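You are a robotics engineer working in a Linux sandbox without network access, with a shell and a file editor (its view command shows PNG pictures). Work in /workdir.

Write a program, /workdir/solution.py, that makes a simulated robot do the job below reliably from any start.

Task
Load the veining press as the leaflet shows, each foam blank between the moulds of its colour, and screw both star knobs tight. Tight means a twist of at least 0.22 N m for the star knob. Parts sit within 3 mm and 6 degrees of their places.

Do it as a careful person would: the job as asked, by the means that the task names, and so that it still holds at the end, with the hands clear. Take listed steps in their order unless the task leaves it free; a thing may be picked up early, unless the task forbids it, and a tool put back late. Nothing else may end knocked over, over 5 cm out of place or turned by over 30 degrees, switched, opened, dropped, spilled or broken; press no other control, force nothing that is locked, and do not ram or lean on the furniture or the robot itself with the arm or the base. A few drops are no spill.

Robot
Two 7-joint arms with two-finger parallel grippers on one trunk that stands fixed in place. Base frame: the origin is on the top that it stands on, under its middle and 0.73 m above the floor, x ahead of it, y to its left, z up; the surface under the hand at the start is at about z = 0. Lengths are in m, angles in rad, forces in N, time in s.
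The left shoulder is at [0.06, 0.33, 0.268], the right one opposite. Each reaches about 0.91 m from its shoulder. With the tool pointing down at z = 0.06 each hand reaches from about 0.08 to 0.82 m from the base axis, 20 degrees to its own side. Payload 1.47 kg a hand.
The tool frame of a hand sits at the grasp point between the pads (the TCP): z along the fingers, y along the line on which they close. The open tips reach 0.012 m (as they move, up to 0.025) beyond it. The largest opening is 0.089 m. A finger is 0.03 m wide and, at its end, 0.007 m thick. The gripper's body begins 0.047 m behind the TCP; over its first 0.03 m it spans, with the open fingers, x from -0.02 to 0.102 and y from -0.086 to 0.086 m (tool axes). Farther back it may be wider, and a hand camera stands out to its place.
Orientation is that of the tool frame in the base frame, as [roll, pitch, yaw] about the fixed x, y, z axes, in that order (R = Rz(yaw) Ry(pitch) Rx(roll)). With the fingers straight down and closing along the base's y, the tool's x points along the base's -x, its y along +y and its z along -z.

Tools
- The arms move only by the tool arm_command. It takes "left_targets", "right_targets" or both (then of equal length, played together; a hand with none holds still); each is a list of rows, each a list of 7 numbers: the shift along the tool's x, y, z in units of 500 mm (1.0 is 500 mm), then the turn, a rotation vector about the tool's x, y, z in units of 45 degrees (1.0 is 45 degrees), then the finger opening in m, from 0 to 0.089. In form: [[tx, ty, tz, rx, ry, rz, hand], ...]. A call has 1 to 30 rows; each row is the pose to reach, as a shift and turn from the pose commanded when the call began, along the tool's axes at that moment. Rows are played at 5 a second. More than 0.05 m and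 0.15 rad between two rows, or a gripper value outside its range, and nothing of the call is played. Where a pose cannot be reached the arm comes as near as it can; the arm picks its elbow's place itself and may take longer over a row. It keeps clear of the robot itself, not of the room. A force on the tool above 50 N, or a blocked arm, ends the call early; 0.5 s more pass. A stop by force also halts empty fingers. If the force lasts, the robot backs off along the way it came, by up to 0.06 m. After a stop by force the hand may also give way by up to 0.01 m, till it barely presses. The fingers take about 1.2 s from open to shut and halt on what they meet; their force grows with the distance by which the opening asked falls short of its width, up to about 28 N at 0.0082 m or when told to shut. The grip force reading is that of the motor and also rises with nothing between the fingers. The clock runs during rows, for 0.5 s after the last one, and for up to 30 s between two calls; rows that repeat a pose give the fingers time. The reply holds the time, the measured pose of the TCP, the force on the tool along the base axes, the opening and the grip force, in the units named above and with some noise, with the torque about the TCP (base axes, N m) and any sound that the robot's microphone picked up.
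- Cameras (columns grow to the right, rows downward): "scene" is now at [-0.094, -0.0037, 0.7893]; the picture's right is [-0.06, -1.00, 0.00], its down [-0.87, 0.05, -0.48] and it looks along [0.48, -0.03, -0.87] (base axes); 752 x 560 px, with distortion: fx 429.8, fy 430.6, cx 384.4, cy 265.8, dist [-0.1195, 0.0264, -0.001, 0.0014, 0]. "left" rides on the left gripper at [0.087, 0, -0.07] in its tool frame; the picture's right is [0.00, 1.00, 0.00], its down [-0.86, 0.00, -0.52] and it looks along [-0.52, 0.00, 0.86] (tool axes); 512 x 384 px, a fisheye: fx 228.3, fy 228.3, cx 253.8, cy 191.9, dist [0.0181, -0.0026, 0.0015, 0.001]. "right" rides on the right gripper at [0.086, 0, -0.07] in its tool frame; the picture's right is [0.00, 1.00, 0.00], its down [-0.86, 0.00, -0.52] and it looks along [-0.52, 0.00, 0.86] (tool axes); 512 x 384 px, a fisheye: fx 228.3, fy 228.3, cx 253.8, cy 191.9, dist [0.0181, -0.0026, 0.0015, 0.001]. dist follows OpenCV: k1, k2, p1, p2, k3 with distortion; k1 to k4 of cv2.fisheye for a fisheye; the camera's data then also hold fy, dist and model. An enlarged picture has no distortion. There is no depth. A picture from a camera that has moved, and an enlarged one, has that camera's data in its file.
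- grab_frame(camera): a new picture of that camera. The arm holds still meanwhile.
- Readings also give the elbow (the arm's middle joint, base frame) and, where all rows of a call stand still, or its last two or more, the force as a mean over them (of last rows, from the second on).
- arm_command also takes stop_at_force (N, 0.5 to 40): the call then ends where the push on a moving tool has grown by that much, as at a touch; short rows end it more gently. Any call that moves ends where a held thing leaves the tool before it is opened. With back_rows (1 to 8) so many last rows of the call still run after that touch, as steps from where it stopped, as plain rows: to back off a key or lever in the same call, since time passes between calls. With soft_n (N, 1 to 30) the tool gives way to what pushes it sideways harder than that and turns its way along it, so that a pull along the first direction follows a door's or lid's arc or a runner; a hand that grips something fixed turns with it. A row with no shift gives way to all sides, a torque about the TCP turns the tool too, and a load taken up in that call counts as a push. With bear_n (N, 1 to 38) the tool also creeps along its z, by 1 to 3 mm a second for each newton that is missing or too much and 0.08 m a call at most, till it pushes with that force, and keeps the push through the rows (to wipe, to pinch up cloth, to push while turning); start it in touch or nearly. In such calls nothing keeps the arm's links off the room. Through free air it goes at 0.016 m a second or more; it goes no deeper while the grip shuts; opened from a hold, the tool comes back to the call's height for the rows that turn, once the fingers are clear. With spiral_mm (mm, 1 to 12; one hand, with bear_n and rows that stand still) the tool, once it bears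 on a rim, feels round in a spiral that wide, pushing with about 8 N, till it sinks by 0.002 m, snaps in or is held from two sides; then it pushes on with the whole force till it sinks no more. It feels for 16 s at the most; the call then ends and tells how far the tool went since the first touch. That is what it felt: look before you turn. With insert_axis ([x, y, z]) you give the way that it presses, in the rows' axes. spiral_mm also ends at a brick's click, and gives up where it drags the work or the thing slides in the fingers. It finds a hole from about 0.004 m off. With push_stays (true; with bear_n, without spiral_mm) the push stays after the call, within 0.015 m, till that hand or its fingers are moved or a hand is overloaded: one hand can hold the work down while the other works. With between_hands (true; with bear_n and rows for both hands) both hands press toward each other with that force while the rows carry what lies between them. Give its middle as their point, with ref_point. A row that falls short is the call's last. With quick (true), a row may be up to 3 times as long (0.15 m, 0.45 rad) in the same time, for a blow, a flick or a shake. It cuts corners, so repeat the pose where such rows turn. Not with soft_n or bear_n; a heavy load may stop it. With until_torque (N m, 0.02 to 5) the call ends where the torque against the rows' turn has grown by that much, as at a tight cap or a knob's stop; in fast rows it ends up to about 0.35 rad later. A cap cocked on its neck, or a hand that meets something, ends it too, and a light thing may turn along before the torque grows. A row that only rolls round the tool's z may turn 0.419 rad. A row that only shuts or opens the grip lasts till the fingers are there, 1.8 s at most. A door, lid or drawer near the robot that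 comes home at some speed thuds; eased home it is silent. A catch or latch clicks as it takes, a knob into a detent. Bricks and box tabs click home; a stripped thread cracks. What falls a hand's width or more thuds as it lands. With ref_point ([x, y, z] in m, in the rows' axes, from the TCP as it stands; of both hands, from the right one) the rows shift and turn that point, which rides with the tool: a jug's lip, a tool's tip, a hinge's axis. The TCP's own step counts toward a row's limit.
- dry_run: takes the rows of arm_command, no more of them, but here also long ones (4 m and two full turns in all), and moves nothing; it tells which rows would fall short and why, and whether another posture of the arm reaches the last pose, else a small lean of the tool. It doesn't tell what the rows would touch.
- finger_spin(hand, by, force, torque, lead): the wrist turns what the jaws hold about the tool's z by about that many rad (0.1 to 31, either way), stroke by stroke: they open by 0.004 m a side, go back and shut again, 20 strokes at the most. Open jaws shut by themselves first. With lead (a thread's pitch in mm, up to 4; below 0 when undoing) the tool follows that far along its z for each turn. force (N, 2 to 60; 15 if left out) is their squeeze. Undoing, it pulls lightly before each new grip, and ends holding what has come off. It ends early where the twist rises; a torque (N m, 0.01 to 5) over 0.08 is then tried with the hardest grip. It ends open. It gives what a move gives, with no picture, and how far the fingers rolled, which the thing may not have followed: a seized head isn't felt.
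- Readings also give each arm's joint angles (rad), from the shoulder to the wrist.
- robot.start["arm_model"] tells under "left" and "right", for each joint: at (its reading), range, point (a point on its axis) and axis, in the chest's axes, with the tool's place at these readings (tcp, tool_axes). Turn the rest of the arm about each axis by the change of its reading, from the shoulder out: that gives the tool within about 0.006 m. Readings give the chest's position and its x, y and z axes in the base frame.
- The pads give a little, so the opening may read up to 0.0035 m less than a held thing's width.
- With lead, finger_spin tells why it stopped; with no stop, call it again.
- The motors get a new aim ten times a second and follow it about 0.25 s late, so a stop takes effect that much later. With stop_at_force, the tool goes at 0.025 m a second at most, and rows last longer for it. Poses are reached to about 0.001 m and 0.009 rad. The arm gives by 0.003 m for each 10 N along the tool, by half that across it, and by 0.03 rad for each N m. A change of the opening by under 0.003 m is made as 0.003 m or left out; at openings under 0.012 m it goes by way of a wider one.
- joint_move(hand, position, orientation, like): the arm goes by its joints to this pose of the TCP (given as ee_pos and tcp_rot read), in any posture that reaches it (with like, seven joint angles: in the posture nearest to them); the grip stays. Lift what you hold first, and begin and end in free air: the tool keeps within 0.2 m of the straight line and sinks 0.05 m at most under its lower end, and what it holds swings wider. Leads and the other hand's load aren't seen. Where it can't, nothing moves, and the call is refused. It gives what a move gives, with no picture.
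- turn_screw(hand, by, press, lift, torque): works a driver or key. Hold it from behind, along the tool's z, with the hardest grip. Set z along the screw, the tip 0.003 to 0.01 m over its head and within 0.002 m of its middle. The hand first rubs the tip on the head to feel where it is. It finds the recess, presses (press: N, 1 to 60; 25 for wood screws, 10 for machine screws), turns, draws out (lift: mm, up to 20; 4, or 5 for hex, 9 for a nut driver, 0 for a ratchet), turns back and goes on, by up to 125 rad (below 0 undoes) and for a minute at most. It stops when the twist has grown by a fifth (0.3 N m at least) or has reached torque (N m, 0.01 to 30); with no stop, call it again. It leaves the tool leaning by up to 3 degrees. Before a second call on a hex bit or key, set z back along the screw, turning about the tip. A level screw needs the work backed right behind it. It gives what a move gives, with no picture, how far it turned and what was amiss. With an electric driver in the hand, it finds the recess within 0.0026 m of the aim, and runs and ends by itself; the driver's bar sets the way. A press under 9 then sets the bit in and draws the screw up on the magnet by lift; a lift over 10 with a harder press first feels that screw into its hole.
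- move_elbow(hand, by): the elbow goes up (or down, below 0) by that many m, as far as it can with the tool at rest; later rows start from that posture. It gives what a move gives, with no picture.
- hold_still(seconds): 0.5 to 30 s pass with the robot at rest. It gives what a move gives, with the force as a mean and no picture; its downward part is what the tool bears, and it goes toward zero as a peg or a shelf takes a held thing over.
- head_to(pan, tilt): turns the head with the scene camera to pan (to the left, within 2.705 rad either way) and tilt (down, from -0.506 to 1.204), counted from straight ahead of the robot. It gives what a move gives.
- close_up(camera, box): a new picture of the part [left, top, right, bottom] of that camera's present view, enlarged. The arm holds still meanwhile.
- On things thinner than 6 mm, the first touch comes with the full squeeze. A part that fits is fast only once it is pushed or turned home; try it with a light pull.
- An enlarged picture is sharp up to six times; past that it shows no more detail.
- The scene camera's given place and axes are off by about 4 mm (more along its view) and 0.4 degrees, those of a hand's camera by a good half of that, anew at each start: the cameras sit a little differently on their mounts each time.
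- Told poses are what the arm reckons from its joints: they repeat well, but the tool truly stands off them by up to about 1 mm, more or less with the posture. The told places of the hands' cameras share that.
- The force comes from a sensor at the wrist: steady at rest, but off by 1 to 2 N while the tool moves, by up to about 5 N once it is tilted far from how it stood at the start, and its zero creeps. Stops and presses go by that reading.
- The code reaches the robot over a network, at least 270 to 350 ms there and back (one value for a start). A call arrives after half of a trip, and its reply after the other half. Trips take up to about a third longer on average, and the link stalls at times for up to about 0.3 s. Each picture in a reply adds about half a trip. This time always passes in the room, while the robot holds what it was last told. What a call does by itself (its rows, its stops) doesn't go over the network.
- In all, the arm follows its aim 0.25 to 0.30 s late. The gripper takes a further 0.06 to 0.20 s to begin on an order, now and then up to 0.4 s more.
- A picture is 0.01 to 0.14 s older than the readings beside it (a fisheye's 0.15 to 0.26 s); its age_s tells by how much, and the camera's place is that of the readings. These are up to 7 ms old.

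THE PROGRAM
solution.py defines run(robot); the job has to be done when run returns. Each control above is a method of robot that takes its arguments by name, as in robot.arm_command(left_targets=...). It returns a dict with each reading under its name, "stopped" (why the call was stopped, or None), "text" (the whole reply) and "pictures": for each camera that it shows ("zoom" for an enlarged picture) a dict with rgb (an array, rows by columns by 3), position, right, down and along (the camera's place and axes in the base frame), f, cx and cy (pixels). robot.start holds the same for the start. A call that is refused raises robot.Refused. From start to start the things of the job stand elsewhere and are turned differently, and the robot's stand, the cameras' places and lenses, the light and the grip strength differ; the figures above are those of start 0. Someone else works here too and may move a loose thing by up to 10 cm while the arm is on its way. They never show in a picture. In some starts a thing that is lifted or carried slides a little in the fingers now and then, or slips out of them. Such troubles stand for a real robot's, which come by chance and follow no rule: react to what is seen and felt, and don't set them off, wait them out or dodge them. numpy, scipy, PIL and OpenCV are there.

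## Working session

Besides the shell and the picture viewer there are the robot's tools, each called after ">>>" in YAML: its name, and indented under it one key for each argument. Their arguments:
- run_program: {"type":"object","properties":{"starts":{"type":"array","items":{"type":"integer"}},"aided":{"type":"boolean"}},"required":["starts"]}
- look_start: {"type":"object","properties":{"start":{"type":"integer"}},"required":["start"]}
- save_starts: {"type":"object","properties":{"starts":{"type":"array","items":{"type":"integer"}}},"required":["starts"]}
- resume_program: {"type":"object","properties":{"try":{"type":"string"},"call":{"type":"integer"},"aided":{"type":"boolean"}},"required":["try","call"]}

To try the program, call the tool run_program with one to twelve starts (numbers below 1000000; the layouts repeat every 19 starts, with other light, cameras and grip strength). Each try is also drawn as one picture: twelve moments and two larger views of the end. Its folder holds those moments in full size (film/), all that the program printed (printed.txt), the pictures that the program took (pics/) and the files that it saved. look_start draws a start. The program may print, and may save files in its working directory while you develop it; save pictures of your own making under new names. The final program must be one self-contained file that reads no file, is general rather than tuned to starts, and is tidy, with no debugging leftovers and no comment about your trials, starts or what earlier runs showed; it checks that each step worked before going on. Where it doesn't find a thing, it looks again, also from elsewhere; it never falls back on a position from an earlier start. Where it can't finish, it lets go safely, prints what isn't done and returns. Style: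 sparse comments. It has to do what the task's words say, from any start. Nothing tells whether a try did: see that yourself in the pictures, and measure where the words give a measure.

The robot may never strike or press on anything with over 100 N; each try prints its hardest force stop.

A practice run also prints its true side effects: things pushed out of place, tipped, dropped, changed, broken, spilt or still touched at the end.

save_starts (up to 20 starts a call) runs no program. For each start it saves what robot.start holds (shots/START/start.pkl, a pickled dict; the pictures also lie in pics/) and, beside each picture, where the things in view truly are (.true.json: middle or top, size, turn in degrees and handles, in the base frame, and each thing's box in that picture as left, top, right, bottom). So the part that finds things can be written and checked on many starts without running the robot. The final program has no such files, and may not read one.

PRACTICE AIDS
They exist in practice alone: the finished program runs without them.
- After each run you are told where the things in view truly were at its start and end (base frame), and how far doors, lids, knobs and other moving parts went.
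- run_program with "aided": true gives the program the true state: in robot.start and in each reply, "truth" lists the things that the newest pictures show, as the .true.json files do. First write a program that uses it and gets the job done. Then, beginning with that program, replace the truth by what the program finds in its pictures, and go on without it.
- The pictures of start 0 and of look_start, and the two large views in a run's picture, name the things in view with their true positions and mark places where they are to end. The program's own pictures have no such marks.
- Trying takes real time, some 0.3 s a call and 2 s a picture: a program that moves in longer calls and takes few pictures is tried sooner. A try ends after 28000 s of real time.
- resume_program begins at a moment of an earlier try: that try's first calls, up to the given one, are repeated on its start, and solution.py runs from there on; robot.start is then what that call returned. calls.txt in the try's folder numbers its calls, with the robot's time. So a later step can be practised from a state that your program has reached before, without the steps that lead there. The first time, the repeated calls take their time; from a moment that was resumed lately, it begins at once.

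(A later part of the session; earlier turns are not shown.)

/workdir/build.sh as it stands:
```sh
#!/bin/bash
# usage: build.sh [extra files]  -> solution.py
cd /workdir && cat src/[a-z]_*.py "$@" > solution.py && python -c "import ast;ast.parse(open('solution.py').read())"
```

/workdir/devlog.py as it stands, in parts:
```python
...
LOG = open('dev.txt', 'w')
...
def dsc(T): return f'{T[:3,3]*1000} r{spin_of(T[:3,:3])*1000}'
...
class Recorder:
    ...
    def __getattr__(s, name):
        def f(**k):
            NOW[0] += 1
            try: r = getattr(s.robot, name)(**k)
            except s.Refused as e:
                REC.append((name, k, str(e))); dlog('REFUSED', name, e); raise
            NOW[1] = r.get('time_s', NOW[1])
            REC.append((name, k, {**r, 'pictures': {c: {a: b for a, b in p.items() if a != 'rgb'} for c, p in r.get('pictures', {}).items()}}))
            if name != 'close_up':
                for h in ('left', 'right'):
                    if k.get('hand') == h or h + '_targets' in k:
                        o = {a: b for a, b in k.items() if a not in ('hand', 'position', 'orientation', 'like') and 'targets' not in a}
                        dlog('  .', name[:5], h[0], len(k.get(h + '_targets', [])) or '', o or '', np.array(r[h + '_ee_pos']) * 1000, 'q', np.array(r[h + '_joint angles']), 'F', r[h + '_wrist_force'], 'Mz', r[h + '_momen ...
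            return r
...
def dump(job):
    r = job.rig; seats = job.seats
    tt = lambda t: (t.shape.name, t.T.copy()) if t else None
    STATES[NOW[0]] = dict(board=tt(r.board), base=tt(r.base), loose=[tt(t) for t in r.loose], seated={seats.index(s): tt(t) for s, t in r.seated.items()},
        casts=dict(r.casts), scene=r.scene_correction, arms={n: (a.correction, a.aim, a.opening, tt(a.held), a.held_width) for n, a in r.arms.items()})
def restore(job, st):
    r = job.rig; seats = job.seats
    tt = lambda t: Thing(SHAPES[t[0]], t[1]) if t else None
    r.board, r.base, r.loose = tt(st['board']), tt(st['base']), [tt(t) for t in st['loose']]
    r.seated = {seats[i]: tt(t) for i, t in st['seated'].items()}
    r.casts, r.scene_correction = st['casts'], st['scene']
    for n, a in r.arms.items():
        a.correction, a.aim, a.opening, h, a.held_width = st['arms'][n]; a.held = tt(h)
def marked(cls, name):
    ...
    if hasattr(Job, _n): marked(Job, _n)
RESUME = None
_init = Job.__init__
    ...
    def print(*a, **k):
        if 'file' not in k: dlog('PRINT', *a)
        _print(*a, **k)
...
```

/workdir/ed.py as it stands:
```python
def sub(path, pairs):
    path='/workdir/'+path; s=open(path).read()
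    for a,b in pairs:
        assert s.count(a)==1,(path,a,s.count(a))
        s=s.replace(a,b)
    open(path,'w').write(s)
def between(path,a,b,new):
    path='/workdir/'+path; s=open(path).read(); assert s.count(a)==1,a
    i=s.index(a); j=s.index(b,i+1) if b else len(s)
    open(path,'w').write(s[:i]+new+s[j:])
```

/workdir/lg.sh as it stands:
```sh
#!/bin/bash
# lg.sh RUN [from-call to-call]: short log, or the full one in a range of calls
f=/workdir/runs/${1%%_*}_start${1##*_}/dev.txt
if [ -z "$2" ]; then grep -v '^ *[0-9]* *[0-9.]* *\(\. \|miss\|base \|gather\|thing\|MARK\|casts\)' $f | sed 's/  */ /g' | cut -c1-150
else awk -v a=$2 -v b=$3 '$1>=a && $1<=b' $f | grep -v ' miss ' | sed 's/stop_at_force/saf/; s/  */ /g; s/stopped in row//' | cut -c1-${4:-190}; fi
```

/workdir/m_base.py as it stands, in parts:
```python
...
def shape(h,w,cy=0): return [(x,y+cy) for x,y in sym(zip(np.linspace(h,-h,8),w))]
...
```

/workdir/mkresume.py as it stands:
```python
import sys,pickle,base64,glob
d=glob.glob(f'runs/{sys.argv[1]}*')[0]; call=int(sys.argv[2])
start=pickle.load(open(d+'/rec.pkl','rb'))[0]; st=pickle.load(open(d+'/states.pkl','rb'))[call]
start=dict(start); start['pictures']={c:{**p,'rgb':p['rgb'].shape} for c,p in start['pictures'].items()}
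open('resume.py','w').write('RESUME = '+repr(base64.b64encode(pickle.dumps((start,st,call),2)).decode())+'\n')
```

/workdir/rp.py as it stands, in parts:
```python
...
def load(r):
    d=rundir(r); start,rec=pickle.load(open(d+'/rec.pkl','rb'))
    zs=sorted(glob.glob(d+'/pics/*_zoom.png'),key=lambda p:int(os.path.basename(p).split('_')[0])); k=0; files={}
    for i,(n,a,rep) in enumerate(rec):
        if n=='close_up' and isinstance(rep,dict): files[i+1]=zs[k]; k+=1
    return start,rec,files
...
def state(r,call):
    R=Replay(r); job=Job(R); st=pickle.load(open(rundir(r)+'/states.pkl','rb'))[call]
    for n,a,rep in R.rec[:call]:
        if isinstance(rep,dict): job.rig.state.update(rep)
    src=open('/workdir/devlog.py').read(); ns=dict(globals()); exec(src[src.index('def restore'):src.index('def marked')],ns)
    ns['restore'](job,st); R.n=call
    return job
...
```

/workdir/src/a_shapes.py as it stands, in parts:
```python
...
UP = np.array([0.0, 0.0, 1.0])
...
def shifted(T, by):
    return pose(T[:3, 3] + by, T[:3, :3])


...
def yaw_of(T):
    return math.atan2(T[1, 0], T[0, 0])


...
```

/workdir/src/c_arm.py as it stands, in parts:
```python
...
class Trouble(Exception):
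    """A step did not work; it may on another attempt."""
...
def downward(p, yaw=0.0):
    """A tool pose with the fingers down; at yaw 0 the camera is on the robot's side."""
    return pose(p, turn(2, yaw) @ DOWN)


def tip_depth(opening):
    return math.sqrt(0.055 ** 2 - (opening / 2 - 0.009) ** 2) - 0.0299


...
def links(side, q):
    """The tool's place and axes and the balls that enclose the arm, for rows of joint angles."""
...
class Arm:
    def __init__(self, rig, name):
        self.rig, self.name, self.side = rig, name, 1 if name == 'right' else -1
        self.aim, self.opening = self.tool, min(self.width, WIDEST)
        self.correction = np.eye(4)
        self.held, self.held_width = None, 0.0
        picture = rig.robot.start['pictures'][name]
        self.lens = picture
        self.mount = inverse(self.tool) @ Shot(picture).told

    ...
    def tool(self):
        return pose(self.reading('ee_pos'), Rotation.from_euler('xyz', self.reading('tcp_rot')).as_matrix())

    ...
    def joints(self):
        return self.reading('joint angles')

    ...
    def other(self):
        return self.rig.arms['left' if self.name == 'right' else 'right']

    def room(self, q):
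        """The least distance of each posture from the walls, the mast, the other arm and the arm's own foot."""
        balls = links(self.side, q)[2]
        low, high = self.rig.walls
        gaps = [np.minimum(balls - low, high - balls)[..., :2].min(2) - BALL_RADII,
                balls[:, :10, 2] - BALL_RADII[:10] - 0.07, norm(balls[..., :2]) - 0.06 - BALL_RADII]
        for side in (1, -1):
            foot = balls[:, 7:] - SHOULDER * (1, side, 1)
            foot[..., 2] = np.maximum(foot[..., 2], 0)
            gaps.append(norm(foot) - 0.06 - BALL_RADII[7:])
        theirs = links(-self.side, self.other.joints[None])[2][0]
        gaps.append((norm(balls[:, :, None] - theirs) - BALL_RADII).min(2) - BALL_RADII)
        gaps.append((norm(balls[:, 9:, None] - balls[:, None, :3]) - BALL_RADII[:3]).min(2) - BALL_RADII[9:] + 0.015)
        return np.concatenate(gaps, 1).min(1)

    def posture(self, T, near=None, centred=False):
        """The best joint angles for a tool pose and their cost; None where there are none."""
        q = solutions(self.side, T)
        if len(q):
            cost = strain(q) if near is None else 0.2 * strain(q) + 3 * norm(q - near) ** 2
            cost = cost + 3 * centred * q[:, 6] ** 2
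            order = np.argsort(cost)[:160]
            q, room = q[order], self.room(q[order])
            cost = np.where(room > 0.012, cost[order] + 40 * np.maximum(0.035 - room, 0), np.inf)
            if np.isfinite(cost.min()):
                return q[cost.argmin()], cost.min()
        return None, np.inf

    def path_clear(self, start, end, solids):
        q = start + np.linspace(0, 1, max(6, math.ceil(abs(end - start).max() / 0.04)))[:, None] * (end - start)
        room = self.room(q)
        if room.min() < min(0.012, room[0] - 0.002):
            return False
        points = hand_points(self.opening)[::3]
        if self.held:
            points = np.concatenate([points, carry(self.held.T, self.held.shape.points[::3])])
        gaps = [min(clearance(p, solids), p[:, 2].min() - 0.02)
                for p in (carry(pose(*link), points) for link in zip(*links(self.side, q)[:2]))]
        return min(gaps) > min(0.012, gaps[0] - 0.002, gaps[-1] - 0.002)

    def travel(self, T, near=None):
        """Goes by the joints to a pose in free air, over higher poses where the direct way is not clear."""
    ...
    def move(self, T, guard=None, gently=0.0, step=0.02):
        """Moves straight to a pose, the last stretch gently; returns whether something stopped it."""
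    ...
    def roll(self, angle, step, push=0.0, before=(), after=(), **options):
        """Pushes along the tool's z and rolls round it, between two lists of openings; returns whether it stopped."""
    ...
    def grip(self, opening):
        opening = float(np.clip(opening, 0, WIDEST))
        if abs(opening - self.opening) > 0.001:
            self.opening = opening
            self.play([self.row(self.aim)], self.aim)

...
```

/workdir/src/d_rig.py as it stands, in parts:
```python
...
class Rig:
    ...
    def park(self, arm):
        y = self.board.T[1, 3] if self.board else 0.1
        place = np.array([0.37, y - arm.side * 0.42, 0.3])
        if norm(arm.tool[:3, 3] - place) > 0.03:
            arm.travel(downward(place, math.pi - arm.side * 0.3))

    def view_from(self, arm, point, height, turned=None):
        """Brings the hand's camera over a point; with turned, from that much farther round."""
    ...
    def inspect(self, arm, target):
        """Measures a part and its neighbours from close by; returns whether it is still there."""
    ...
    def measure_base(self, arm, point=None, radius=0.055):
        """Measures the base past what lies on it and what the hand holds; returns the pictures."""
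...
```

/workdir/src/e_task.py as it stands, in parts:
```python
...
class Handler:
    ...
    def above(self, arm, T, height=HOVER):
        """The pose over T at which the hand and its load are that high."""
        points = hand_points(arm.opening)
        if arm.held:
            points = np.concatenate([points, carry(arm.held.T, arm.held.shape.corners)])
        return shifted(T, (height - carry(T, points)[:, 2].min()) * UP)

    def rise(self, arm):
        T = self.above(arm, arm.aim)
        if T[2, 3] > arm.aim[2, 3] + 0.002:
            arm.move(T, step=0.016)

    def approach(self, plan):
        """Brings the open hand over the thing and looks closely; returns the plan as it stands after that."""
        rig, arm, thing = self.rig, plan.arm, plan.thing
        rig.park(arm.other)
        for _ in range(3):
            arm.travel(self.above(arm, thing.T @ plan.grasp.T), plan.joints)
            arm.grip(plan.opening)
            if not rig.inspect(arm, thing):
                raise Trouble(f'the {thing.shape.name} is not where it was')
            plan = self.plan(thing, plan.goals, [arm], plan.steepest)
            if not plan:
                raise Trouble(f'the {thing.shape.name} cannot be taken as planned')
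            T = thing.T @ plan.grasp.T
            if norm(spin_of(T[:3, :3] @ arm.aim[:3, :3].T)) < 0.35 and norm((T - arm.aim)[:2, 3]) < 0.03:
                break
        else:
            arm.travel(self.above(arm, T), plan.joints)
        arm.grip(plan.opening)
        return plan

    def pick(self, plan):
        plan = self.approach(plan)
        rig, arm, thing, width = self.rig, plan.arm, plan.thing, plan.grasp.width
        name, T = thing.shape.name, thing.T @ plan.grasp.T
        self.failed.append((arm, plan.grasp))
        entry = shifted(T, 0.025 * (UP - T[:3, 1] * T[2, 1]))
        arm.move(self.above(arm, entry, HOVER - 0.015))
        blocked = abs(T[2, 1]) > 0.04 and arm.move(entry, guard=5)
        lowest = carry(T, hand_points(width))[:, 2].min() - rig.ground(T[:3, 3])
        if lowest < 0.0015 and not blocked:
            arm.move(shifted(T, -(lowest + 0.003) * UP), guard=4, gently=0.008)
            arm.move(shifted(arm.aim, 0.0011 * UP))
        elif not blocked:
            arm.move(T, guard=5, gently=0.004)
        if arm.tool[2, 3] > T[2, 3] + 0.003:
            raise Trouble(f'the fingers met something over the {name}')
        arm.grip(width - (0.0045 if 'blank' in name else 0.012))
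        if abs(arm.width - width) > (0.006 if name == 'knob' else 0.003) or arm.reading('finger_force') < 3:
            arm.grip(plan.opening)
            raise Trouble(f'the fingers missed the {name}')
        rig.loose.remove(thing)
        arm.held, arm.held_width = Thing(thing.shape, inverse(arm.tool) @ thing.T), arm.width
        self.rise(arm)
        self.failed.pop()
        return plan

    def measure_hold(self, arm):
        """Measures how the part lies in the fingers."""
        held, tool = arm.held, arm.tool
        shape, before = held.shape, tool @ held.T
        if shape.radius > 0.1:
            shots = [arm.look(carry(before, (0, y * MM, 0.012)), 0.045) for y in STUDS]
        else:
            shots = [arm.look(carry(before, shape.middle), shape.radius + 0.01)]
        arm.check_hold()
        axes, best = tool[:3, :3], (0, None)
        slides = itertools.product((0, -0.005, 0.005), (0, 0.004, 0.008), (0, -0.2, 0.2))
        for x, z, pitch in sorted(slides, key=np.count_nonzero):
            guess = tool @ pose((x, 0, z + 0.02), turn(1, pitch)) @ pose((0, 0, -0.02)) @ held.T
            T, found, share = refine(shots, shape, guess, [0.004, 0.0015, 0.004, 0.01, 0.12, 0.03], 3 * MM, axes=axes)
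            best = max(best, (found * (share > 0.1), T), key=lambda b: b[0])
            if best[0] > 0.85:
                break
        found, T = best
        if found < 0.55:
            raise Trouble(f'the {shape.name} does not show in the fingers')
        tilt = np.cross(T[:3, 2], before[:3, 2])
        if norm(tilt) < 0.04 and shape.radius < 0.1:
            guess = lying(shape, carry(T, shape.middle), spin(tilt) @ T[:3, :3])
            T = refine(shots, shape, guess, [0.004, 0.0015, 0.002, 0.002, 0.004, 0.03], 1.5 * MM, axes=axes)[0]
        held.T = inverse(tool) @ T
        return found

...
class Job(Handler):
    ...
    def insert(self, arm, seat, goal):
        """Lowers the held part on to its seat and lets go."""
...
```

```bash
cd /workdir && cat > /tmp/e.py <<'E'
import sys; sys.path.insert(0,'/workdir')
from ed import *
sub('src/c_arm.py',[
("""        self.held, self.held_width = None, 0.0
""","""        self.held, self.held_width = None, 0.0
        self.parked = self.joints
"""),
("""    def room(self, q):
""","""    def room(self, q, others):
"""),
("links(-self.side, self.other.joints[None])[2][0]","links(-self.side, others[None])[2][0]"),
('''"""The best joint angles for a tool pose and their cost; None where there are none."""''','''"""The best joint angles for a tool pose, with the other arm parked, and their cost."""'''),
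("self.room(q[order])","self.room(q[order], self.other.parked)"),
("room = self.room(q)\n","room = self.room(q, self.other.joints)\n"),
])
sub('src/d_rig.py',[
("""            arm.travel(downward(place, math.pi - arm.side * 0.3))
""","""            arm.travel(downward(place, math.pi - arm.side * 0.3))
        arm.parked = arm.joints
""")])
sub('src/e_task.py',[
("""        plan = self.approach(plan)
        rig, arm, thing, width = self.rig, plan.arm, plan.thing, plan.grasp.width
        name, T = thing.shape.name, thing.T @ plan.grasp.T
        self.failed.append((arm, plan.grasp))
""","""        self.failed.append((plan.arm, plan.grasp))
        plan = self.approach(plan)
        rig, arm, thing, width = self.rig, plan.arm, plan.thing, plan.grasp.width
        name, T = thing.shape.name, thing.T @ plan.grasp.T
        self.failed.append((arm, plan.grasp))
"""),
("""            arm.grip(plan.opening)
            if not rig.inspect(arm, thing):
""","""            arm.grip(plan.opening)
            if not rig.inspect(arm, thing):
"""),
("""        self.failed.append((plan.arm, plan.grasp))
        plan = self.approach(plan)
""","""        plan = self.approach(plan)
"""),
("""            arm.travel(self.above(arm, thing.T @ plan.grasp.T), plan.joints)
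            arm.grip(plan.opening)
            if not""","""            self.failed.append((arm, plan.grasp))
            arm.travel(self.above(arm, thing.T @ plan.grasp.T), plan.joints)
            self.failed.pop()
            arm.grip(plan.opening)
            if not"""),
("""            arm.move(shifted(T, -(lowest + 0.003) * UP), guard=4, gently=0.008)
            arm.move(shifted(arm.aim, 0.0011 * UP))
""","""            self.feel_floor(arm, shifted(T, -lowest * UP), width)
"""),
("""    def pick(self, plan):
""",'''    def feel_floor(self, arm, T, width):
        """Touches the floor near the pose T and lifts the tips so that they just clear it when shut to the width."""
        arm.move(shifted(T, -0.003 * UP), guard=3, gently=0.008)
        shut = arm.tool[2, 3] + tip_depth(width) - tip_depth(arm.width)
        arm.move(shifted(arm.aim, (shut + 0.0008 - arm.aim[2, 3]) * UP))
        if arm.tool[2, 3] < shut + 0.0001:
            arm.move(shifted(arm.aim, 0.001 * UP))

    def pick(self, plan):
'''),
("if arm.tool[2, 3] > T[2, 3] + 0.003:","if arm.tool[2, 3] > T[2, 3] + 0.0035:"),
("if found < 0.55:\n            raise Trouble(f'the {shape.name} does not show","if found < 0.72:\n            raise Trouble(f'the {shape.name} does not show"),
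])
sub('devlog.py',[
("(a.correction, a.aim, a.opening, tt(a.held), a.held_width) for","(a.correction, a.aim, a.opening, tt(a.held), a.held_width, a.parked) for"),
("        a.correction, a.aim, a.opening, h, a.held_width = st['arms'][n]; a.held = tt(h)","""        a.correction, a.aim, a.opening, h, a.held_width = st['arms'][n][:5]; a.held = tt(h)
        y = r.board.T[1, 3]
        a.parked = st['arms'][n][5] if len(st['arms'][n]) > 5 else a.posture(downward((0.37, y - a.side * 0.42, 0.3), math.pi - a.side * 0.3))[0]"""),
])
E
python /tmp/e.py && python mkresume.py 009_start1 332 && ./build.sh devlog.py resume.py && sed -n 330,334p runs/009_start1/calls.txt | cut -c1-150
```

```text
Traceback (most recent call last):
  File "/workdir/mkresume.py", line 3, in <module>
    start=pickle.load(open(d+'/rec.pkl','rb'))[0]; st=pickle.load(open(d+'/states.pkl','rb'))[call]
                                                      ~~~~~~~~~~~~~~~~~~~~~~~~~~~~~~~~~~~~~~~^^^^^^
KeyError: 332
```

```bash
cd /workdir && python -c "
import pickle
print(list(pickle.load(open('runs/009_start1/states.pkl','rb'))))"; ls -la runs/009_start1 | head -20; head -3 runs/009_start1/calls.txt | cut -c1-150; sed -n 330,334p runs/009_start1/calls.txt | cut -c1-150
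```

```text
[31, 55, 69, 70, 73, 96, 119, 142, 165, 184, 214, 231, 235, 236, 239, 251, 252, 285, 296, 297, 332, 340, 341, 348, 349, 356, 357, 364, 365, 372, 373, 380, 381, 388, 389, 396, 397, 411, 412, 419, 420, 427, 428, 435]
total 4508
drwxr-xr-x  4 agent agent    4096 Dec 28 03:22 .
drwxr-xr-x 16 agent agent    4096 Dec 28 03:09 ..
-rw-r--r--  1 agent agent    9723 Jan  1  1970 calls.txt
-rw-r--r--  1 agent agent   60458 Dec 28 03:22 dev.txt
drwxr-xr-x  2 agent agent    4096 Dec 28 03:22 film
-rw-r--r--  1 agent agent 1169532 Jan  1  1970 film.png
drwxr-xr-x  2 agent agent   12288 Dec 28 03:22 pics
-rw-r--r--  1 agent agent     884 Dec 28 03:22 printed.txt
-rw-r--r--  1 agent agent 3123423 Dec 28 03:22 rec.pkl
-rw-r--r--  1 agent agent   89740 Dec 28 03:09 solution.py
-rw-r--r--  1 agent agent  124304 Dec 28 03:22 states.pkl
1 3.6 s joint_move
2 8.0 s joint_move
3 8.3 s close_up
330 578.3 s joint_move
331 578.7 s close_up
332 579.2 s close_up
333 582.3 s joint_move
334 584.6 s arm_command
```

```bash
cd /workdir && sed -i "s#d=glob.glob(f'runs/{sys.argv\[1\]}\*')\[0\]#d='runs/'+sys.argv[1]#" mkresume.py && python mkresume.py 009_start1 332 && ./build.sh devlog.py resume.py && echo ok
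```

```text
ok
```

>>> resume_program:
  try: "009_start1"
  call: 332

```text
start 1: the program ran to its end; ended at 871 s after 99 calls; force stops 0; side effects: none; picture: runs/010_start1/film.png
truly, at the start (base frame, m): lower leaf mould middle [0.289, 0.355, 0.015], turned -90.0 degrees; leaf blank middle [0.289, 0.19, 0.017], turned -90.0 degrees; upper leaf mould middle [0.275, 0.281, 0.016], turned -13.0 degrees; stop sleeve middle [0.248, -0.288, 0.022], turned -133.0 degrees; thick washer middle [0.289, -0.255, 0.017], turned -90.0 degrees; lower petal mould middle [0.389, 0.355, 0.015], turned -90.0 degrees; petal blank middle [0.389, 0.19, 0.017], turned -90.0 degrees; upper petal mould middle [0.389, 0.27, 0.016], turned -90.0 degrees; stop sleeve middle [0.472, -0.138, 0.022], turned 176.0 degrees; thick washer middle [0.389, -0.255, 0.017], turned -90.0 degrees; press bar middle [0.479, 0.0, 0.022], turned -90.0 degrees; star knob middle [0.289, -0.34, 0.016], turned -90.0 degrees; star knob middle [0.389, -0.34, 0.016], turned -90.0 degrees; press leaflet middle [0.639, 0.0, 0.133], turned -90.0 degrees; press project board middle [0.374, 0.0, 0.009], turned -90.0 degrees; press base middle [0.334, 0.0, 0.046], turned -90.0 degrees
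truly, at the end (base frame, m): lower leaf mould middle [0.335, 0.038, 0.027], turned -90.0 degrees; leaf blank middle [0.336, 0.039, 0.03], turned -90.0 degrees; upper leaf mould middle [0.335, 0.039, 0.041], turned -90.0 degrees; stop sleeve middle [0.334, -0.094, 0.034], turned 169.0 degrees; thick washer middle [0.335, -0.094, 0.065], turned -121.0 degrees; lower petal mould middle [0.334, -0.037, 0.027], turned -90.0 degrees; petal blank middle [0.334, -0.038, 0.03], turned -90.0 degrees; upper petal mould middle [0.334, -0.037, 0.041], turned -90.0 degrees; stop sleeve middle [0.334, 0.096, 0.034], turned -8.0 degrees; thick washer middle [0.335, 0.096, 0.065], turned -8.0 degrees; press bar middle [0.335, 0.001, 0.056], turned -91.0 degrees; star knob middle [0.334, -0.094, 0.077], turned -142.0 degrees; star knob middle [0.335, 0.096, 0.077], turned -142.0 degrees
calls 431 time 870.7 cpu 4
```

```bash
cd /workdir && ./lg.sh 010_1 333 440 260 | sed 's/q \[[^]]* \([^] ]*\) *\]/q7 \1/' | cut -c1-170
```

```text
 333 582.1 . joint r [ 389.7 -341.1 136.3] q7 -1.06 F [0.2, 0.2, 0.4] Mz 0.01 w 0.0304 0.1 
 334 583.6 . arm_c r 1 [ 389.8 -341.3 136.5] q7 -1.06 F [0.2, 0.0, 0.6] Mz 0.01 w 0.0484 0.1 
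 335 583.6 gather missing []
 336 583.6 inspect knob True [ 390.05 -341.02 6. ] r[-0. -0. -1.12]
 337 587.0 . joint r [ 390.1 -341.2 135.3] q7 -2.11 F [0.2, 0.1, 0.4] Mz 0.01 w 0.0484 0.0 
 338 587.0 gather missing []
 339 587.0 inspect knob True [ 389.99 -341.12 6.01] r[-0. -0. -0.16]
 340 589.4 . arm_c r 1 [ 390. -341.4 119.4] q7 -2.11 F [0.4, 0.0, 0.5] Mz 0.01 w 0.0484 0.1 
 341 594.3 . arm_c r 8 {'saf': 5} [ 389.9 -341.3 36.5] q7 -2.13 F [0.2, 0.1, 0.6] Mz 0.01 w 0.0484 0.1 
 342 596.0 . arm_c r 1 [ 390.1 -341.4 36.7] q7 -2.13 F [0.1, -0.2, 0.9] Mz 0.01 w 0.0336 28.0 
 343 598.2 . arm_c r 7 [ 390.1 -340.7 142.9] q7  F [0.3, 0.0, 0.4] Mz 0.0 w 0.0336 28.2 
 343 598.2 picked knob right cost 0.0 lean 0.0 open 0.0485 hold [ 0.27 0.03 30.69] r[1573.55 2718.45 1.59]
 344 601.7 . joint r [334.3 94.2 142.6] q7 -0.03 F [0.0, -0.1, 0.5] Mz 0.0 w 0.0336 27.7 
 345 601.7 hold 0.97 [ -0.91 1.28 -30.87] r[ -1.31 -1.15 1047.39]
 347 601.7 base [335.3 -1.38 6.06] r[0. 0. 1.76]
 348 604.6 . arm_c r 1 [333.7 94.1 142.9] q7 -0.04 F [0.3, 0.1, 0.4] Mz 0.01 w 0.0336 27.6 
 349 608.2 . arm_c r 11 {'saf': 4} [334.2 93.8 110.5] q7 -0.04 F [0.2, 0.2, 0.4] Mz 0.01 w 0.0336 27.6 
 350 610.0 . arm_c r 6 {'saf': 5} [333.2 93.7 105.4] q7 -0.05 F [-0.5, 0.2, 0.9] Mz 0.02 w 0.0336 28.4  5 (right hand): the force on the tool changed by as much as was as
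 351 611.5 . arm_c r 1 [334. 93.8 105.3] q7 -0.05 F [0.3, 0.1, 0.5] Mz 0.0 w 0.0408 0.2 
 352 612.8 . arm_c r 2 [333.6 93.3 136.4] q7 -0.05 F [0.3, 0.2, 0.3] Mz 0.0 w 0.0408 0.0 
 354 612.8 base [334.87 -1.37 5.71] r[0. 0. 3.08]
 354 612.8 SEAT knob [-0.03 0.65 -0.39] r[-0.4 -1.06 -9.35]
 354 612.8 MARK fill knob
 355 617.5 . joint r [ 290.3 -342.3 135.5] q7 1.87 F [0.2, 0.3, 0.2] Mz 0.0 w 0.0408 0.1 
 356 618.9 . arm_c r 1 [ 290.4 -342.2 136.5] q7 1.88 F [0.3, 0.2, 0.6] Mz 0.01 w 0.0488 0.0 
 357 618.9 gather missing []
 358 618.9 inspect knob True [ 289.95 -341.06 6. ] r[ 0. -0. 1.47]
 359 624.3 . joint r [ 290.3 -341.4 135.1] q7 -0.92 F [0.5, 0.3, 0.6] Mz 0.0 w 0.0488 0.0 
 360 624.3 gather missing []
 361 624.3 inspect knob True [ 290.35 -341.98 6.01] r[-0. -0. 0.49]
 362 626.7 . arm_c r 1 [ 290.4 -341.5 119.3] q7 -0.92 F [0.4, 0.2, 0.6] Mz 0.01 w 0.0488 0.1 
 363 631.5 . arm_c r 8 {'saf': 5} [ 290. -341.3 37.2] q7 -0.92 F [0.2, 0.4, 0.7] Mz 0.01 w 0.0488 0.0 
 364 633.2 . arm_c r 1 [ 289.9 -341.3 37.2] q7 -0.92 F [0.2, 0.2, 0.9] Mz 0.01 w 0.0336 28.0 
 365 635.5 . arm_c r 7 [ 290.1 -341.6 142.8] q7 -0.92 F [0.4, 0.2, 0.0] Mz 0.01 w 0.0336 28.5 
 365 635.5 picked knob right cost 1.46 lean 0.0 open 0.0485 hold [-0.42 0.9 31.18] r[2720.08 1560.15 -1.64]
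 366 638.5 . joint r [335.4 -95.6 142.6] q7 0.69 F [0.3, 0.0, 0.4] Mz 0.01 w 0.0336 27.4 
 367 638.5 hold 0.96 [ -1.12 0.88 -31.23] r[ 0.93 -7.43 2097.37]
 369 638.5 base [333.59 -0.55 5.3 ] r[0. 0. 5.08]
 370 641.2 . arm_c r 1 [333.8 -94.5 142.9] q7 0.69 F [0.4, 0.1, 0.4] Mz 0.01 w 0.0336 28.2 
 371 644.8 . arm_c r 11 {'saf': 4} [333.3 -94.8 110.2] q7 0.69 F [0.3, -0.1, 0.4] Mz 0.02 w 0.0336 28.2 
 372 646.6 . arm_c r 6 {'saf': 5} [333.5 -95. 106. ] q7 0.69 F [0.2, -0.1, 1.1] Mz 0.0 w 0.0336 27.6  5 (right hand): the force on the tool changed by as much as was aske
 373 648.1 . arm_c r 1 [333.5 -95. 105.9] q7 0.69 F [0.2, 0.0, 0.6] Mz 0.01 w 0.0408 0.1 
 374 649.4 . arm_c r 2 [332.9 -95.3 136. ] q7 0.69 F [0.3, 0.1, 0.3] Mz 0.0 w 0.0408 0.0 
 376 649.4 base [332.02 -0.49 5.79] r[0. 0. 2.82]
 376 649.4 SEAT knob [ 2.08 -0.27 -0.47] r[ 0.63 1.18 1050.62]
 376 649.4 MARK screw knob
 377 652.9 . joint r [ 370. -420.9 300.3] q7 0.03 F [0.3, 0.1, 0.4] Mz 0.01 w 0.0408 0.0 
 378 656.1 . joint l [331.1 95. 135.6] q7 1.79 F [0.4, 0.1, 0.0] Mz 0.0 w 0.0384 0.1 
 379 657.4 . arm_c l 1 [331.3 95.3 135.7] q7 1.79 F [0.4, 0.2, -0.1] Mz 0.0 w 0.0504 0.0 
 381 657.4 base [334.98 -0.14 6.02] r[0. 0. 3.06]
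 381 657.4 SEAT knob [-0.04 0.85 -0.39] r[ 0.48 0.74 1038.81]
 382 659.7 . arm_c l 1 [335.2 96.1 130.2] q7 1.79 F [0.6, 0.2, -0.4] Mz 0.01 w 0.0504 0.0 
 383 661.6 . arm_c l 2 {'saf': 5} [334.9 96.2 106.3] q7 1.78 F [0.4, 0.0, 0.5] Mz 0.0 w 0.0504 0.0 
 384 663.3 . arm_c l 1 [334.4 96.1 106.9] q7 1.78 F [-2.4, 0.7, 0.8] Mz -0.01 w 0.0336 28.2 
 385 668.2 . arm_c l 12 {'until_torque': 0.08} [332.7 94.8 106.2] q7 -2.31 F [-6.8, -1.0, 4.1] Mz 0.03 w 0.0336 28.0 
 386 674.2 . arm_c l 15 [334.6 96.3 105.6] q7 1.78 F [-1.8, 0.7, 0.1] Mz 0.02 w 0.0336 27.7 
 387 678.3 . arm_c l 12 {'until_torque': 0.08} [332.6 95. 104.9] q7 -2.33 F [-7.2, -0.9, 2.6] Mz 0.04 w 0.0336 27.9 
 388 684.3 . arm_c l 15 [334.8 96.4 105. ] q7 1.78 F [-0.8, 1.2, 0.1] Mz 0.0 w 0.0336 28.1 
 389 689.1 . arm_c l 12 {'until_torque': 0.08} [332.5 95. 104. ] q7 -2.33 F [-6.7, -2.0, 2.8] Mz 0.01 w 0.0336 27.8 
 390 694.8 . arm_c l 15 [335.2 96. 104.5] q7 1.78 F [-1.3, 0.9, 0.5] Mz 0.01 w 0.0336 27.9 
 391 699.3 . arm_c l 12 {'until_torque': 0.08} [332.9 95.2 103.5] q7 -2.33 F [-4.9, -2.4, 1.1] Mz 0.01 w 0.0336 27.6 
 392 704.9 . arm_c l 15 [335.2 96.4 103.1] q7 1.78 F [-0.7, 0.6, -0.2] Mz 0.01 w 0.0336 27.8 
 393 709.0 . arm_c l 12 {'until_torque': 0.08} [332.8 95.3 102.1] q7 -2.33 F [-3.7, -1.6, 1.5] Mz 0.02 w 0.0336 28.3 
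 394 714.7 . arm_c l 15 [335. 96. 102.7] q7 1.78 F [-0.6, 0.1, -0.2] Mz 0.01 w 0.0336 27.9 
 395 718.8 . arm_c l 12 {'until_torque': 0.08} [333.4 95. 101.7] q7 -2.35 F [-4.3, -1.6, 1.1] Mz 0.01 w 0.0336 28.2 
 396 724.4 . arm_c l 15 [335. 95.9 101.6] q7 1.76 F [-0.9, 0.6, 0.0] Mz 0.02 w 0.0336 27.7 
 397 728.5 . arm_c l 12 {'until_torque': 0.08} [333.8 95.3 100.7] q7 -2.36 F [-2.6, -2.5, 0.8] Mz 0.03 w 0.0336 27.9 
 398 733.8 . arm_c l 15 [334.8 95.6 101. ] q7 1.77 F [-0.5, 0.0, 0.2] Mz -0.01 w 0.0336 27.8 
 399 741.5 . arm_c l 22 {'until_torque': 0.08} [334.1 95.2 100.1] q7 -2.37 F [-2.7, -3.2, 0.2] Mz 0.01 w 0.0336 27.6 
 400 747.1 . arm_c l 15 [335.1 96.1 100. ] q7 1.74 F [-0.6, 0.4, -0.4] Mz 0.02 w 0.0336 27.9 
 401 755.3 . arm_c l 22 {'until_torque': 0.08} [333.7 95.3 99.2] q7 -2.23 F [0.0, -1.1, 0.0] Mz -0.08 w 0.0336 27.4  22 (left hand): the torque grew by the amount asked; 
 403 758.7 . arm_c l 1 [333.7 95.3 99.2] q7 -2.23 F [0.6, -0.2, -0.5] Mz 0.01 w 0.0499 0.0 
 404 760.1 . arm_c l 3 [333.6 95.4 135. ] q7  F [0.5, 0.0, 0.1] Mz 0.0 w 0.0499 0.0 
 404 760.1 MARK screw knob
 405 766.1 . joint l [337.5 -95. 134.8] q7 2.07 F [0.1, 0.1, -0.3] Mz 0.0 w 0.0499 0.0 
 407 766.1 base [334.73 0.88 5.35] r[ 0. 0. -0.96]
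 407 766.1 SEAT knob [0.18 0.42 0.12] r[ 1.67 0.43 2098.67]
 408 768.6 . arm_c l 1 [334.5 -94.3 129.6] q7 2.07 F [0.0, 0.2, -0.4] Mz 0.0 w 0.0499 0.0 
 409 770.4 . arm_c l 2 {'saf': 5} [334.7 -94. 105.3] q7 2.08 F [0.6, 0.0, -0.2] Mz 0.01 w 0.0499 0.0 
 410 772.5 . arm_c l 1 [334.2 -93.7 106.4] q7 2.07 F [0.2, 0.2, 0.1] Mz 0.0 w 0.0336 27.8 
 411 777.1 . arm_c l 12 {'until_torque': 0.08} [333.1 -94.8 105.5] q7 -1.92 F [-0.8, -2.1, 2.7] Mz 0.03 w 0.0336 27.8 
 412 782.3 . arm_c l 15 [334.2 -94.1 104.8] q7 2.08 F [-0.6, -1.1, -0.6] Mz 0.01 w 0.0336 28.0 
 413 786.4 . arm_c l 12 {'until_torque': 0.08} [333.6 -94.6 104.2] q7 -1.91 F [-2.0, -2.3, 0.6] Mz 0.03 w 0.0336 28.3 
 414 791.8 . arm_c l 15 [334.4 -94.3 104. ] q7 2.09 F [-1.0, 0.4, 0.4] Mz 0.01 w 0.0336 27.8 
 415 796.3 . arm_c l 12 {'until_torque': 0.08} [333.6 -94.6 103.5] q7  F [-0.8, -2.6, -0.1] Mz 0.03 w 0.0336 28.2 
 416 801.5 . arm_c l 15 [334.4 -93.8 104. ] q7 2.09 F [-0.4, 0.2, 0.0] Mz 0.02 w 0.0336 27.5 
 417 805.6 . arm_c l 12 {'until_torque': 0.08} [333.2 -94.5 103. ] q7  F [-0.9, -1.2, 2.8] Mz 0.03 w 0.0336 27.9 
 418 810.7 . arm_c l 15 [334.5 -93.9 102.5] q7 2.09 F [0.2, -0.3, -0.1] Mz 0.02 w 0.0336 27.7 
 419 815.2 . arm_c l 12 {'until_torque': 0.08} [333.5 -94.5 101.4] q7  F [-0.7, -2.9, -0.1] Mz 0.04 w 0.0336 27.3 
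 420 820.4 . arm_c l 15 [334.4 -93.6 101.8] q7 2.09 F [1.0, 0.5, 0.2] Mz 0.01 w 0.0336 28.4 
 421 825.7 . arm_c l 12 {'until_torque': 0.08} [333.2 -94.3 101. ] q7 -1.89 F [-0.5, -2.7, 0.5] Mz 0.03 w 0.0336 27.8 
 422 830.9 . arm_c l 15 [334.2 -94. 101.3] q7 2.08 F [0.9, 0.0, -0.1] Mz 0.01 w 0.0336 28.4 
 423 834.7 . arm_c l 12 {'until_torque': 0.08} [333.5 -94.3 100.2] q7 -1.89 F [-0.2, -3.0, 0.1] Mz 0.04 w 0.0336 27.7 
 424 839.8 . arm_c l 15 [334.2 -94. 100.3] q7 2.09 F [-0.8, 0.6, 0.2] Mz 0.02 w 0.0336 28.3 
 425 847.5 . arm_c l 22 {'until_torque': 0.08} [333.8 -94.3 99.3] q7 -1.88 F [-2.3, 2.3, 1.6] Mz -0.01 w 0.0336 27.8 
 426 853.0 . arm_c l 15 [334.2 -94.3 99. ] q7 2.09 F [0.4, -0.4, -0.1] Mz -0.02 w 0.0336 28.2 
 427 862.5 . arm_c l 22 {'until_torque': 0.08} [334.3 -94.4 98.3] q7 -1.77 F [0.0, -0.2, 0.1] Mz -0.09 w 0.0336 27.8  22 (left hand): the torque grew by the amount asked;
 429 865.9 . arm_c l 1 [334.2 -94.4 98.2] q7 -1.77 F [0.6, -0.4, 0.0] Mz -0.01 w 0.0499 0.1 
 430 867.4 . arm_c l 3 [334. -94.2 134.3] q7 -1.82 F [0.7, -0.1, -0.3] Mz 0.0 w 0.0499 0.0 
 431 870.7 . joint l [369.8 420.1 299.8] q7 0.03 F [0.5, -0.1, -0.5] Mz 0.0 w 0.0499 0.1 
```

```bash
cd /workdir && cat > mkresume.py <<'E'
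import sys,pickle,base64,glob
d='runs/'+sys.argv[1]; call=int(sys.argv[2])
start=pickle.load(open(d+'/rec.pkl','rb'))[0]; st=pickle.load(open(d+'/states.pkl','rb'))[call]
start=dict(start); start['pictures']={c:{**p,'rgb':getattr(p['rgb'],'shape',p['rgb'])} for c,p in start['pictures'].items()}
if len(sys.argv)>3: call=int(sys.argv[3])
open('resume.py','w').write('RESUME = '+repr(base64.b64encode(pickle.dumps((start,st,call),2)).decode())+'\n')
E
cat > x1.py <<'E'
def work(self):
    rig=self.rig; arm=rig.arms['left']; arm.aim=arm.tool; arm.opening=0.02
    for s in self.seats[-2:]: rig.seated[s].T[2,3]=0.061
    arm.roll(-1.047*2,0.4,0,[0.05],[0.05,0.0])
    q0=arm.joints[6]
    for k in range(45):
        arm.roll(0.035,0.4,0,[],[0,0,0])
        r=rig.state
        extra=''
        if k%5==4:
            try: rig.measure_base(arm); extra=dsc(rig.base.T)
            except Trouble as t: extra=str(t)
        print(k,round(q0-arm.joints[6],3),r['left_moment'],r['left_wrist_force'],r['left_gripper_width'],r['left_finger_force'],extra, 'SOUND' if 'sound' in r['text'].lower() else '',file=LOG,flush=True)
        if abs(yaw_of(rig.base.T))>0.25: break
    print(r['text'],file=LOG)
    arm.grip(0.05); self.rise(arm)
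Job.work=work
E
python mkresume.py 010_start1 404 427 && ./build.sh devlog.py resume.py x1.py; head -2 runs/010_start1/calls.txt; tail -6 runs/010_start1/calls.txt
```

```text
1 3.6 s joint_move
2 8.0 s joint_move
426 853.0 s arm_command
427 862.5 s arm_command
428 864.4 s hold_still
429 865.9 s arm_command
430 867.4 s arm_command
431 870.7 s joint_move
```

>>> resume_program:
  try: "010_start1"
  call: 427

```text
start 1: the program ran to its end; ended at 960 s after 57 calls; force stops 0; side effects: none; picture: runs/011_start1/film.png
truly, at the start (base frame, m): lower leaf mould middle [0.289, 0.355, 0.015], turned -90.0 degrees; leaf blank middle [0.289, 0.19, 0.017], turned -90.0 degrees; upper leaf mould middle [0.275, 0.281, 0.016], turned -13.0 degrees; stop sleeve middle [0.248, -0.288, 0.022], turned -133.0 degrees; thick washer middle [0.289, -0.255, 0.017], turned -90.0 degrees; lower petal mould middle [0.389, 0.355, 0.015], turned -90.0 degrees; petal blank middle [0.389, 0.19, 0.017], turned -90.0 degrees; upper petal mould middle [0.389, 0.27, 0.016], turned -90.0 degrees; stop sleeve middle [0.472, -0.138, 0.022], turned 176.0 degrees; thick washer middle [0.389, -0.255, 0.017], turned -90.0 degrees; press bar middle [0.479, 0.0, 0.022], turned -90.0 degrees; star knob middle [0.289, -0.34, 0.016], turned -90.0 degrees; star knob middle [0.389, -0.34, 0.016], turned -90.0 degrees; press leaflet middle [0.639, 0.0, 0.133], turned -90.0 degrees; press project board middle [0.374, 0.0, 0.009], turned -90.0 degrees; press base middle [0.334, 0.0, 0.046], turned -90.0 degrees
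truly, at the end (base frame, m): lower leaf mould middle [0.335, 0.038, 0.027], turned -91.0 degrees; upper leaf mould middle [0.335, 0.039, 0.041], turned -90.0 degrees; stop sleeve middle [0.334, -0.094, 0.034], turned 168.0 degrees; thick washer middle [0.334, -0.094, 0.065], turned -122.0 degrees; lower petal mould middle [0.334, -0.037, 0.027], turned -91.0 degrees; upper petal mould middle [0.334, -0.037, 0.041], turned -91.0 degrees; stop sleeve middle [0.336, 0.096, 0.034], turned -8.0 degrees; thick washer middle [0.336, 0.096, 0.065], turned -9.0 degrees; press bar middle [0.335, 0.001, 0.056], turned -91.0 degrees; star knob middle [0.334, -0.094, 0.077], turned 167.0 degrees; star knob middle [0.336, 0.096, 0.077], turned -143.0 degrees; press base middle [0.335, 0.001, 0.046], turned -91.0 degrees; press project board middle [0.375, 0.0, 0.009], turned -90.0 degrees; press leaflet middle [0.639, 0.0, 0.133], turned -90.0 degrees
calls 484 time 960.1 cpu 1
```

```bash
cd /workdir && grep -v '^ *[0-9]\+ \+[0-9]*\.[0-9] ' runs/011_start1/dev.txt | sed 's/  */ /g' | cut -c1-600
```

```text
0 0.035 [-0.01, 0.13, 0.09] [0.8, -0.4, -0.4] 0.0336 28.0 
1 0.065 [0.04, 0.14, 0.1] [1.0, 0.2, 0.4] 0.0336 27.8 
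2 0.098 [0.14, 0.07, -0.03] [1.9, -2.7, 0.2] 0.0336 28.2 
3 0.129 [0.2, 0.1, 0.12] [0.1, 1.4, 2.5] 0.0336 27.9 
4 0.164 [-0.24, 0.08, 0.16] [0.0, 1.2, 1.2] 0.0336 28.4 [335.31 2.32 6.13] r[ 0. 0. -3.] 
5 0.196 [-0.19, 0.08, 0.12] [0.4, -0.8, 0.0] 0.0336 27.6 
6 0.225 [0.28, 0.06, 0.14] [-0.3, 0.8, 1.7] 0.0336 28.2 
7 0.262 [0.38, 0.09, 0.11] [0.6, -0.6, 0.7] 0.0336 28.1 
8 0.29 [-0.29, 0.11, 0.29] [1.2, 0.0, -0.1] 0.0336 28.0 
9 0.326 [-0.32, 0.0, 0.33] [0.3, 0.5, 0.0] 0.0336 27.9 [335.51 2.53 5.92] r[ 0. 0. -3.49] 
10 0.354 [0.15, 0.06, 0.32] [-0.5, 1.3, 2.2] 0.0336 28.0 
11 0.388 [-0.24, 0.05, 0.3] [0.7, -1.5, 0.0] 0.0336 28.1 
12 0.424 [0.34, 0.22, 0.32] [0.5, -0.9, 0.5] 0.0336 27.7 
13 0.45 [-0.26, -0.13, 0.47] [0.0, -0.7, -0.2] 0.0336 27.8 
14 0.484 [-0.01, -0.21, 0.41] [-1.8, 1.4, 2.2] 0.0336 27.8 [335.14 2.39 6.1 ] r[ 0. 0. -3.03] 
15 0.517 [0.23, 0.07, 0.34] [-1.7, 1.2, 2.3] 0.034 28.2 
16 0.552 [0.22, 0.17, 0.51] [-3.3, 1.4, 2.0] 0.034 27.9 
17 0.588 [0.3, 0.15, 0.49] [-3.1, -0.6, 0.5] 0.034 28.3 
18 0.618 [0.34, 0.28, 0.53] [-2.4, -1.5, 0.1] 0.034 27.7 
19 0.656 [0.12, -0.03, 0.6] [-4.5, 1.8, 2.6] 0.034 28.0 [334.99 2.88 5.74] r[ 0. 0. -9.55] 
20 0.688 [0.15, 0.06, 0.59] [-3.9, 1.2, 1.7] 0.034 27.8 
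21 0.719 [-0.05, 0.06, 0.73] [-2.4, -1.7, -0.2] 0.034 27.8 
22 0.747 [0.13, 0.13, 0.67] [-3.9, 0.9, 2.1] 0.0343 27.9 
23 0.784 [0.3, 0.51, 0.61] [-2.3, -0.9, 0.6] 0.0348 27.8 
24 0.82 [0.1, 0.11, 0.73] [-3.8, -0.2, 0.8] 0.0352 27.6 the press base is not where it was 
25 0.847 [-0.05, 0.14, 0.65] [-2.1, -2.2, -0.2] 0.0352 28.0 
26 0.887 [-0.23, -0.16, 0.59] [-3.2, -0.2, -0.4] 0.036 28.5 
27 0.916 [-0.19, -0.15, 0.55] [-3.4, -0.3, -0.4] 0.036 28.2 
28 0.95 [0.27, 0.28, 0.65] [-2.6, -1.5, -0.3] 0.0364 28.1 
29 0.983 [-0.16, -0.13, 0.55] [-4.2, 0.7, 0.5] 0.0367 27.7 [335.09 2.64 5.96] r[ 0. 0. -10.22] 
30 1.011 [-0.15, -0.07, 0.51] [-4.0, 0.4, 0.2] 0.0372 28.5 
31 1.046 [-0.11, -0.06, 0.54] [-4.3, 1.4, 1.5] 0.0372 28.3 
32 1.086 [0.08, 0.14, 0.58] [-3.5, 1.2, 1.5] 0.0376 28.2 
33 1.119 [0.05, 0.06, 0.49] [-4.1, 2.0, 2.3] 0.0379 27.7 
34 1.157 [0.23, 0.27, 0.51] [1.0, -1.9, -0.1] 0.0379 27.6 [335.21 2.28 6.21] r[ 0. 0. -10.12] 
35 1.189 [-0.02, -0.05, 0.41] [-1.6, 3.5, 1.7] 0.0384 28.3 
36 1.222 [0.24, 0.18, 0.42] [-3.1, 1.2, -0.3] 0.0384 28.0 
37 1.257 [-0.13, -0.13, 0.37] [-2.8, 0.2, 0.0] 0.0384 27.9 
38 1.281 [0.2, 0.23, 0.44] [-1.9, 0.5, 0.4] 0.0389 27.9 
39 1.318 [0.12, 0.09, 0.31] [-0.6, 2.5, 2.4] 0.0389 28.0 [335.46 2.28 5.84] r[ 0. 0. -10.55] 
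40 1.353 [0.07, 0.15, 0.38] [1.4, -1.5, 0.2] 0.0389 28.2 
41 1.386 [-0.03, -0.01, 0.29] [0.8, 1.7, -0.1] 0.0389 28.3 
42 1.422 [0.03, 0.09, 0.27] [0.0, -3.0, -0.2] 0.0384 27.8 
43 1.454 [0.01, 0.06, 0.26] [-2.5, 0.9, 0.7] 0.0384 28.0 
44 1.489 [-0.06, -0.06, 0.19] [-0.8, 1.7, -0.6] 0.0384 28.1 [335.63 2.28 5.5 ] r[ 0. 0. -11.05] 
0.86 times; it has an f, cx and cy of its own
```

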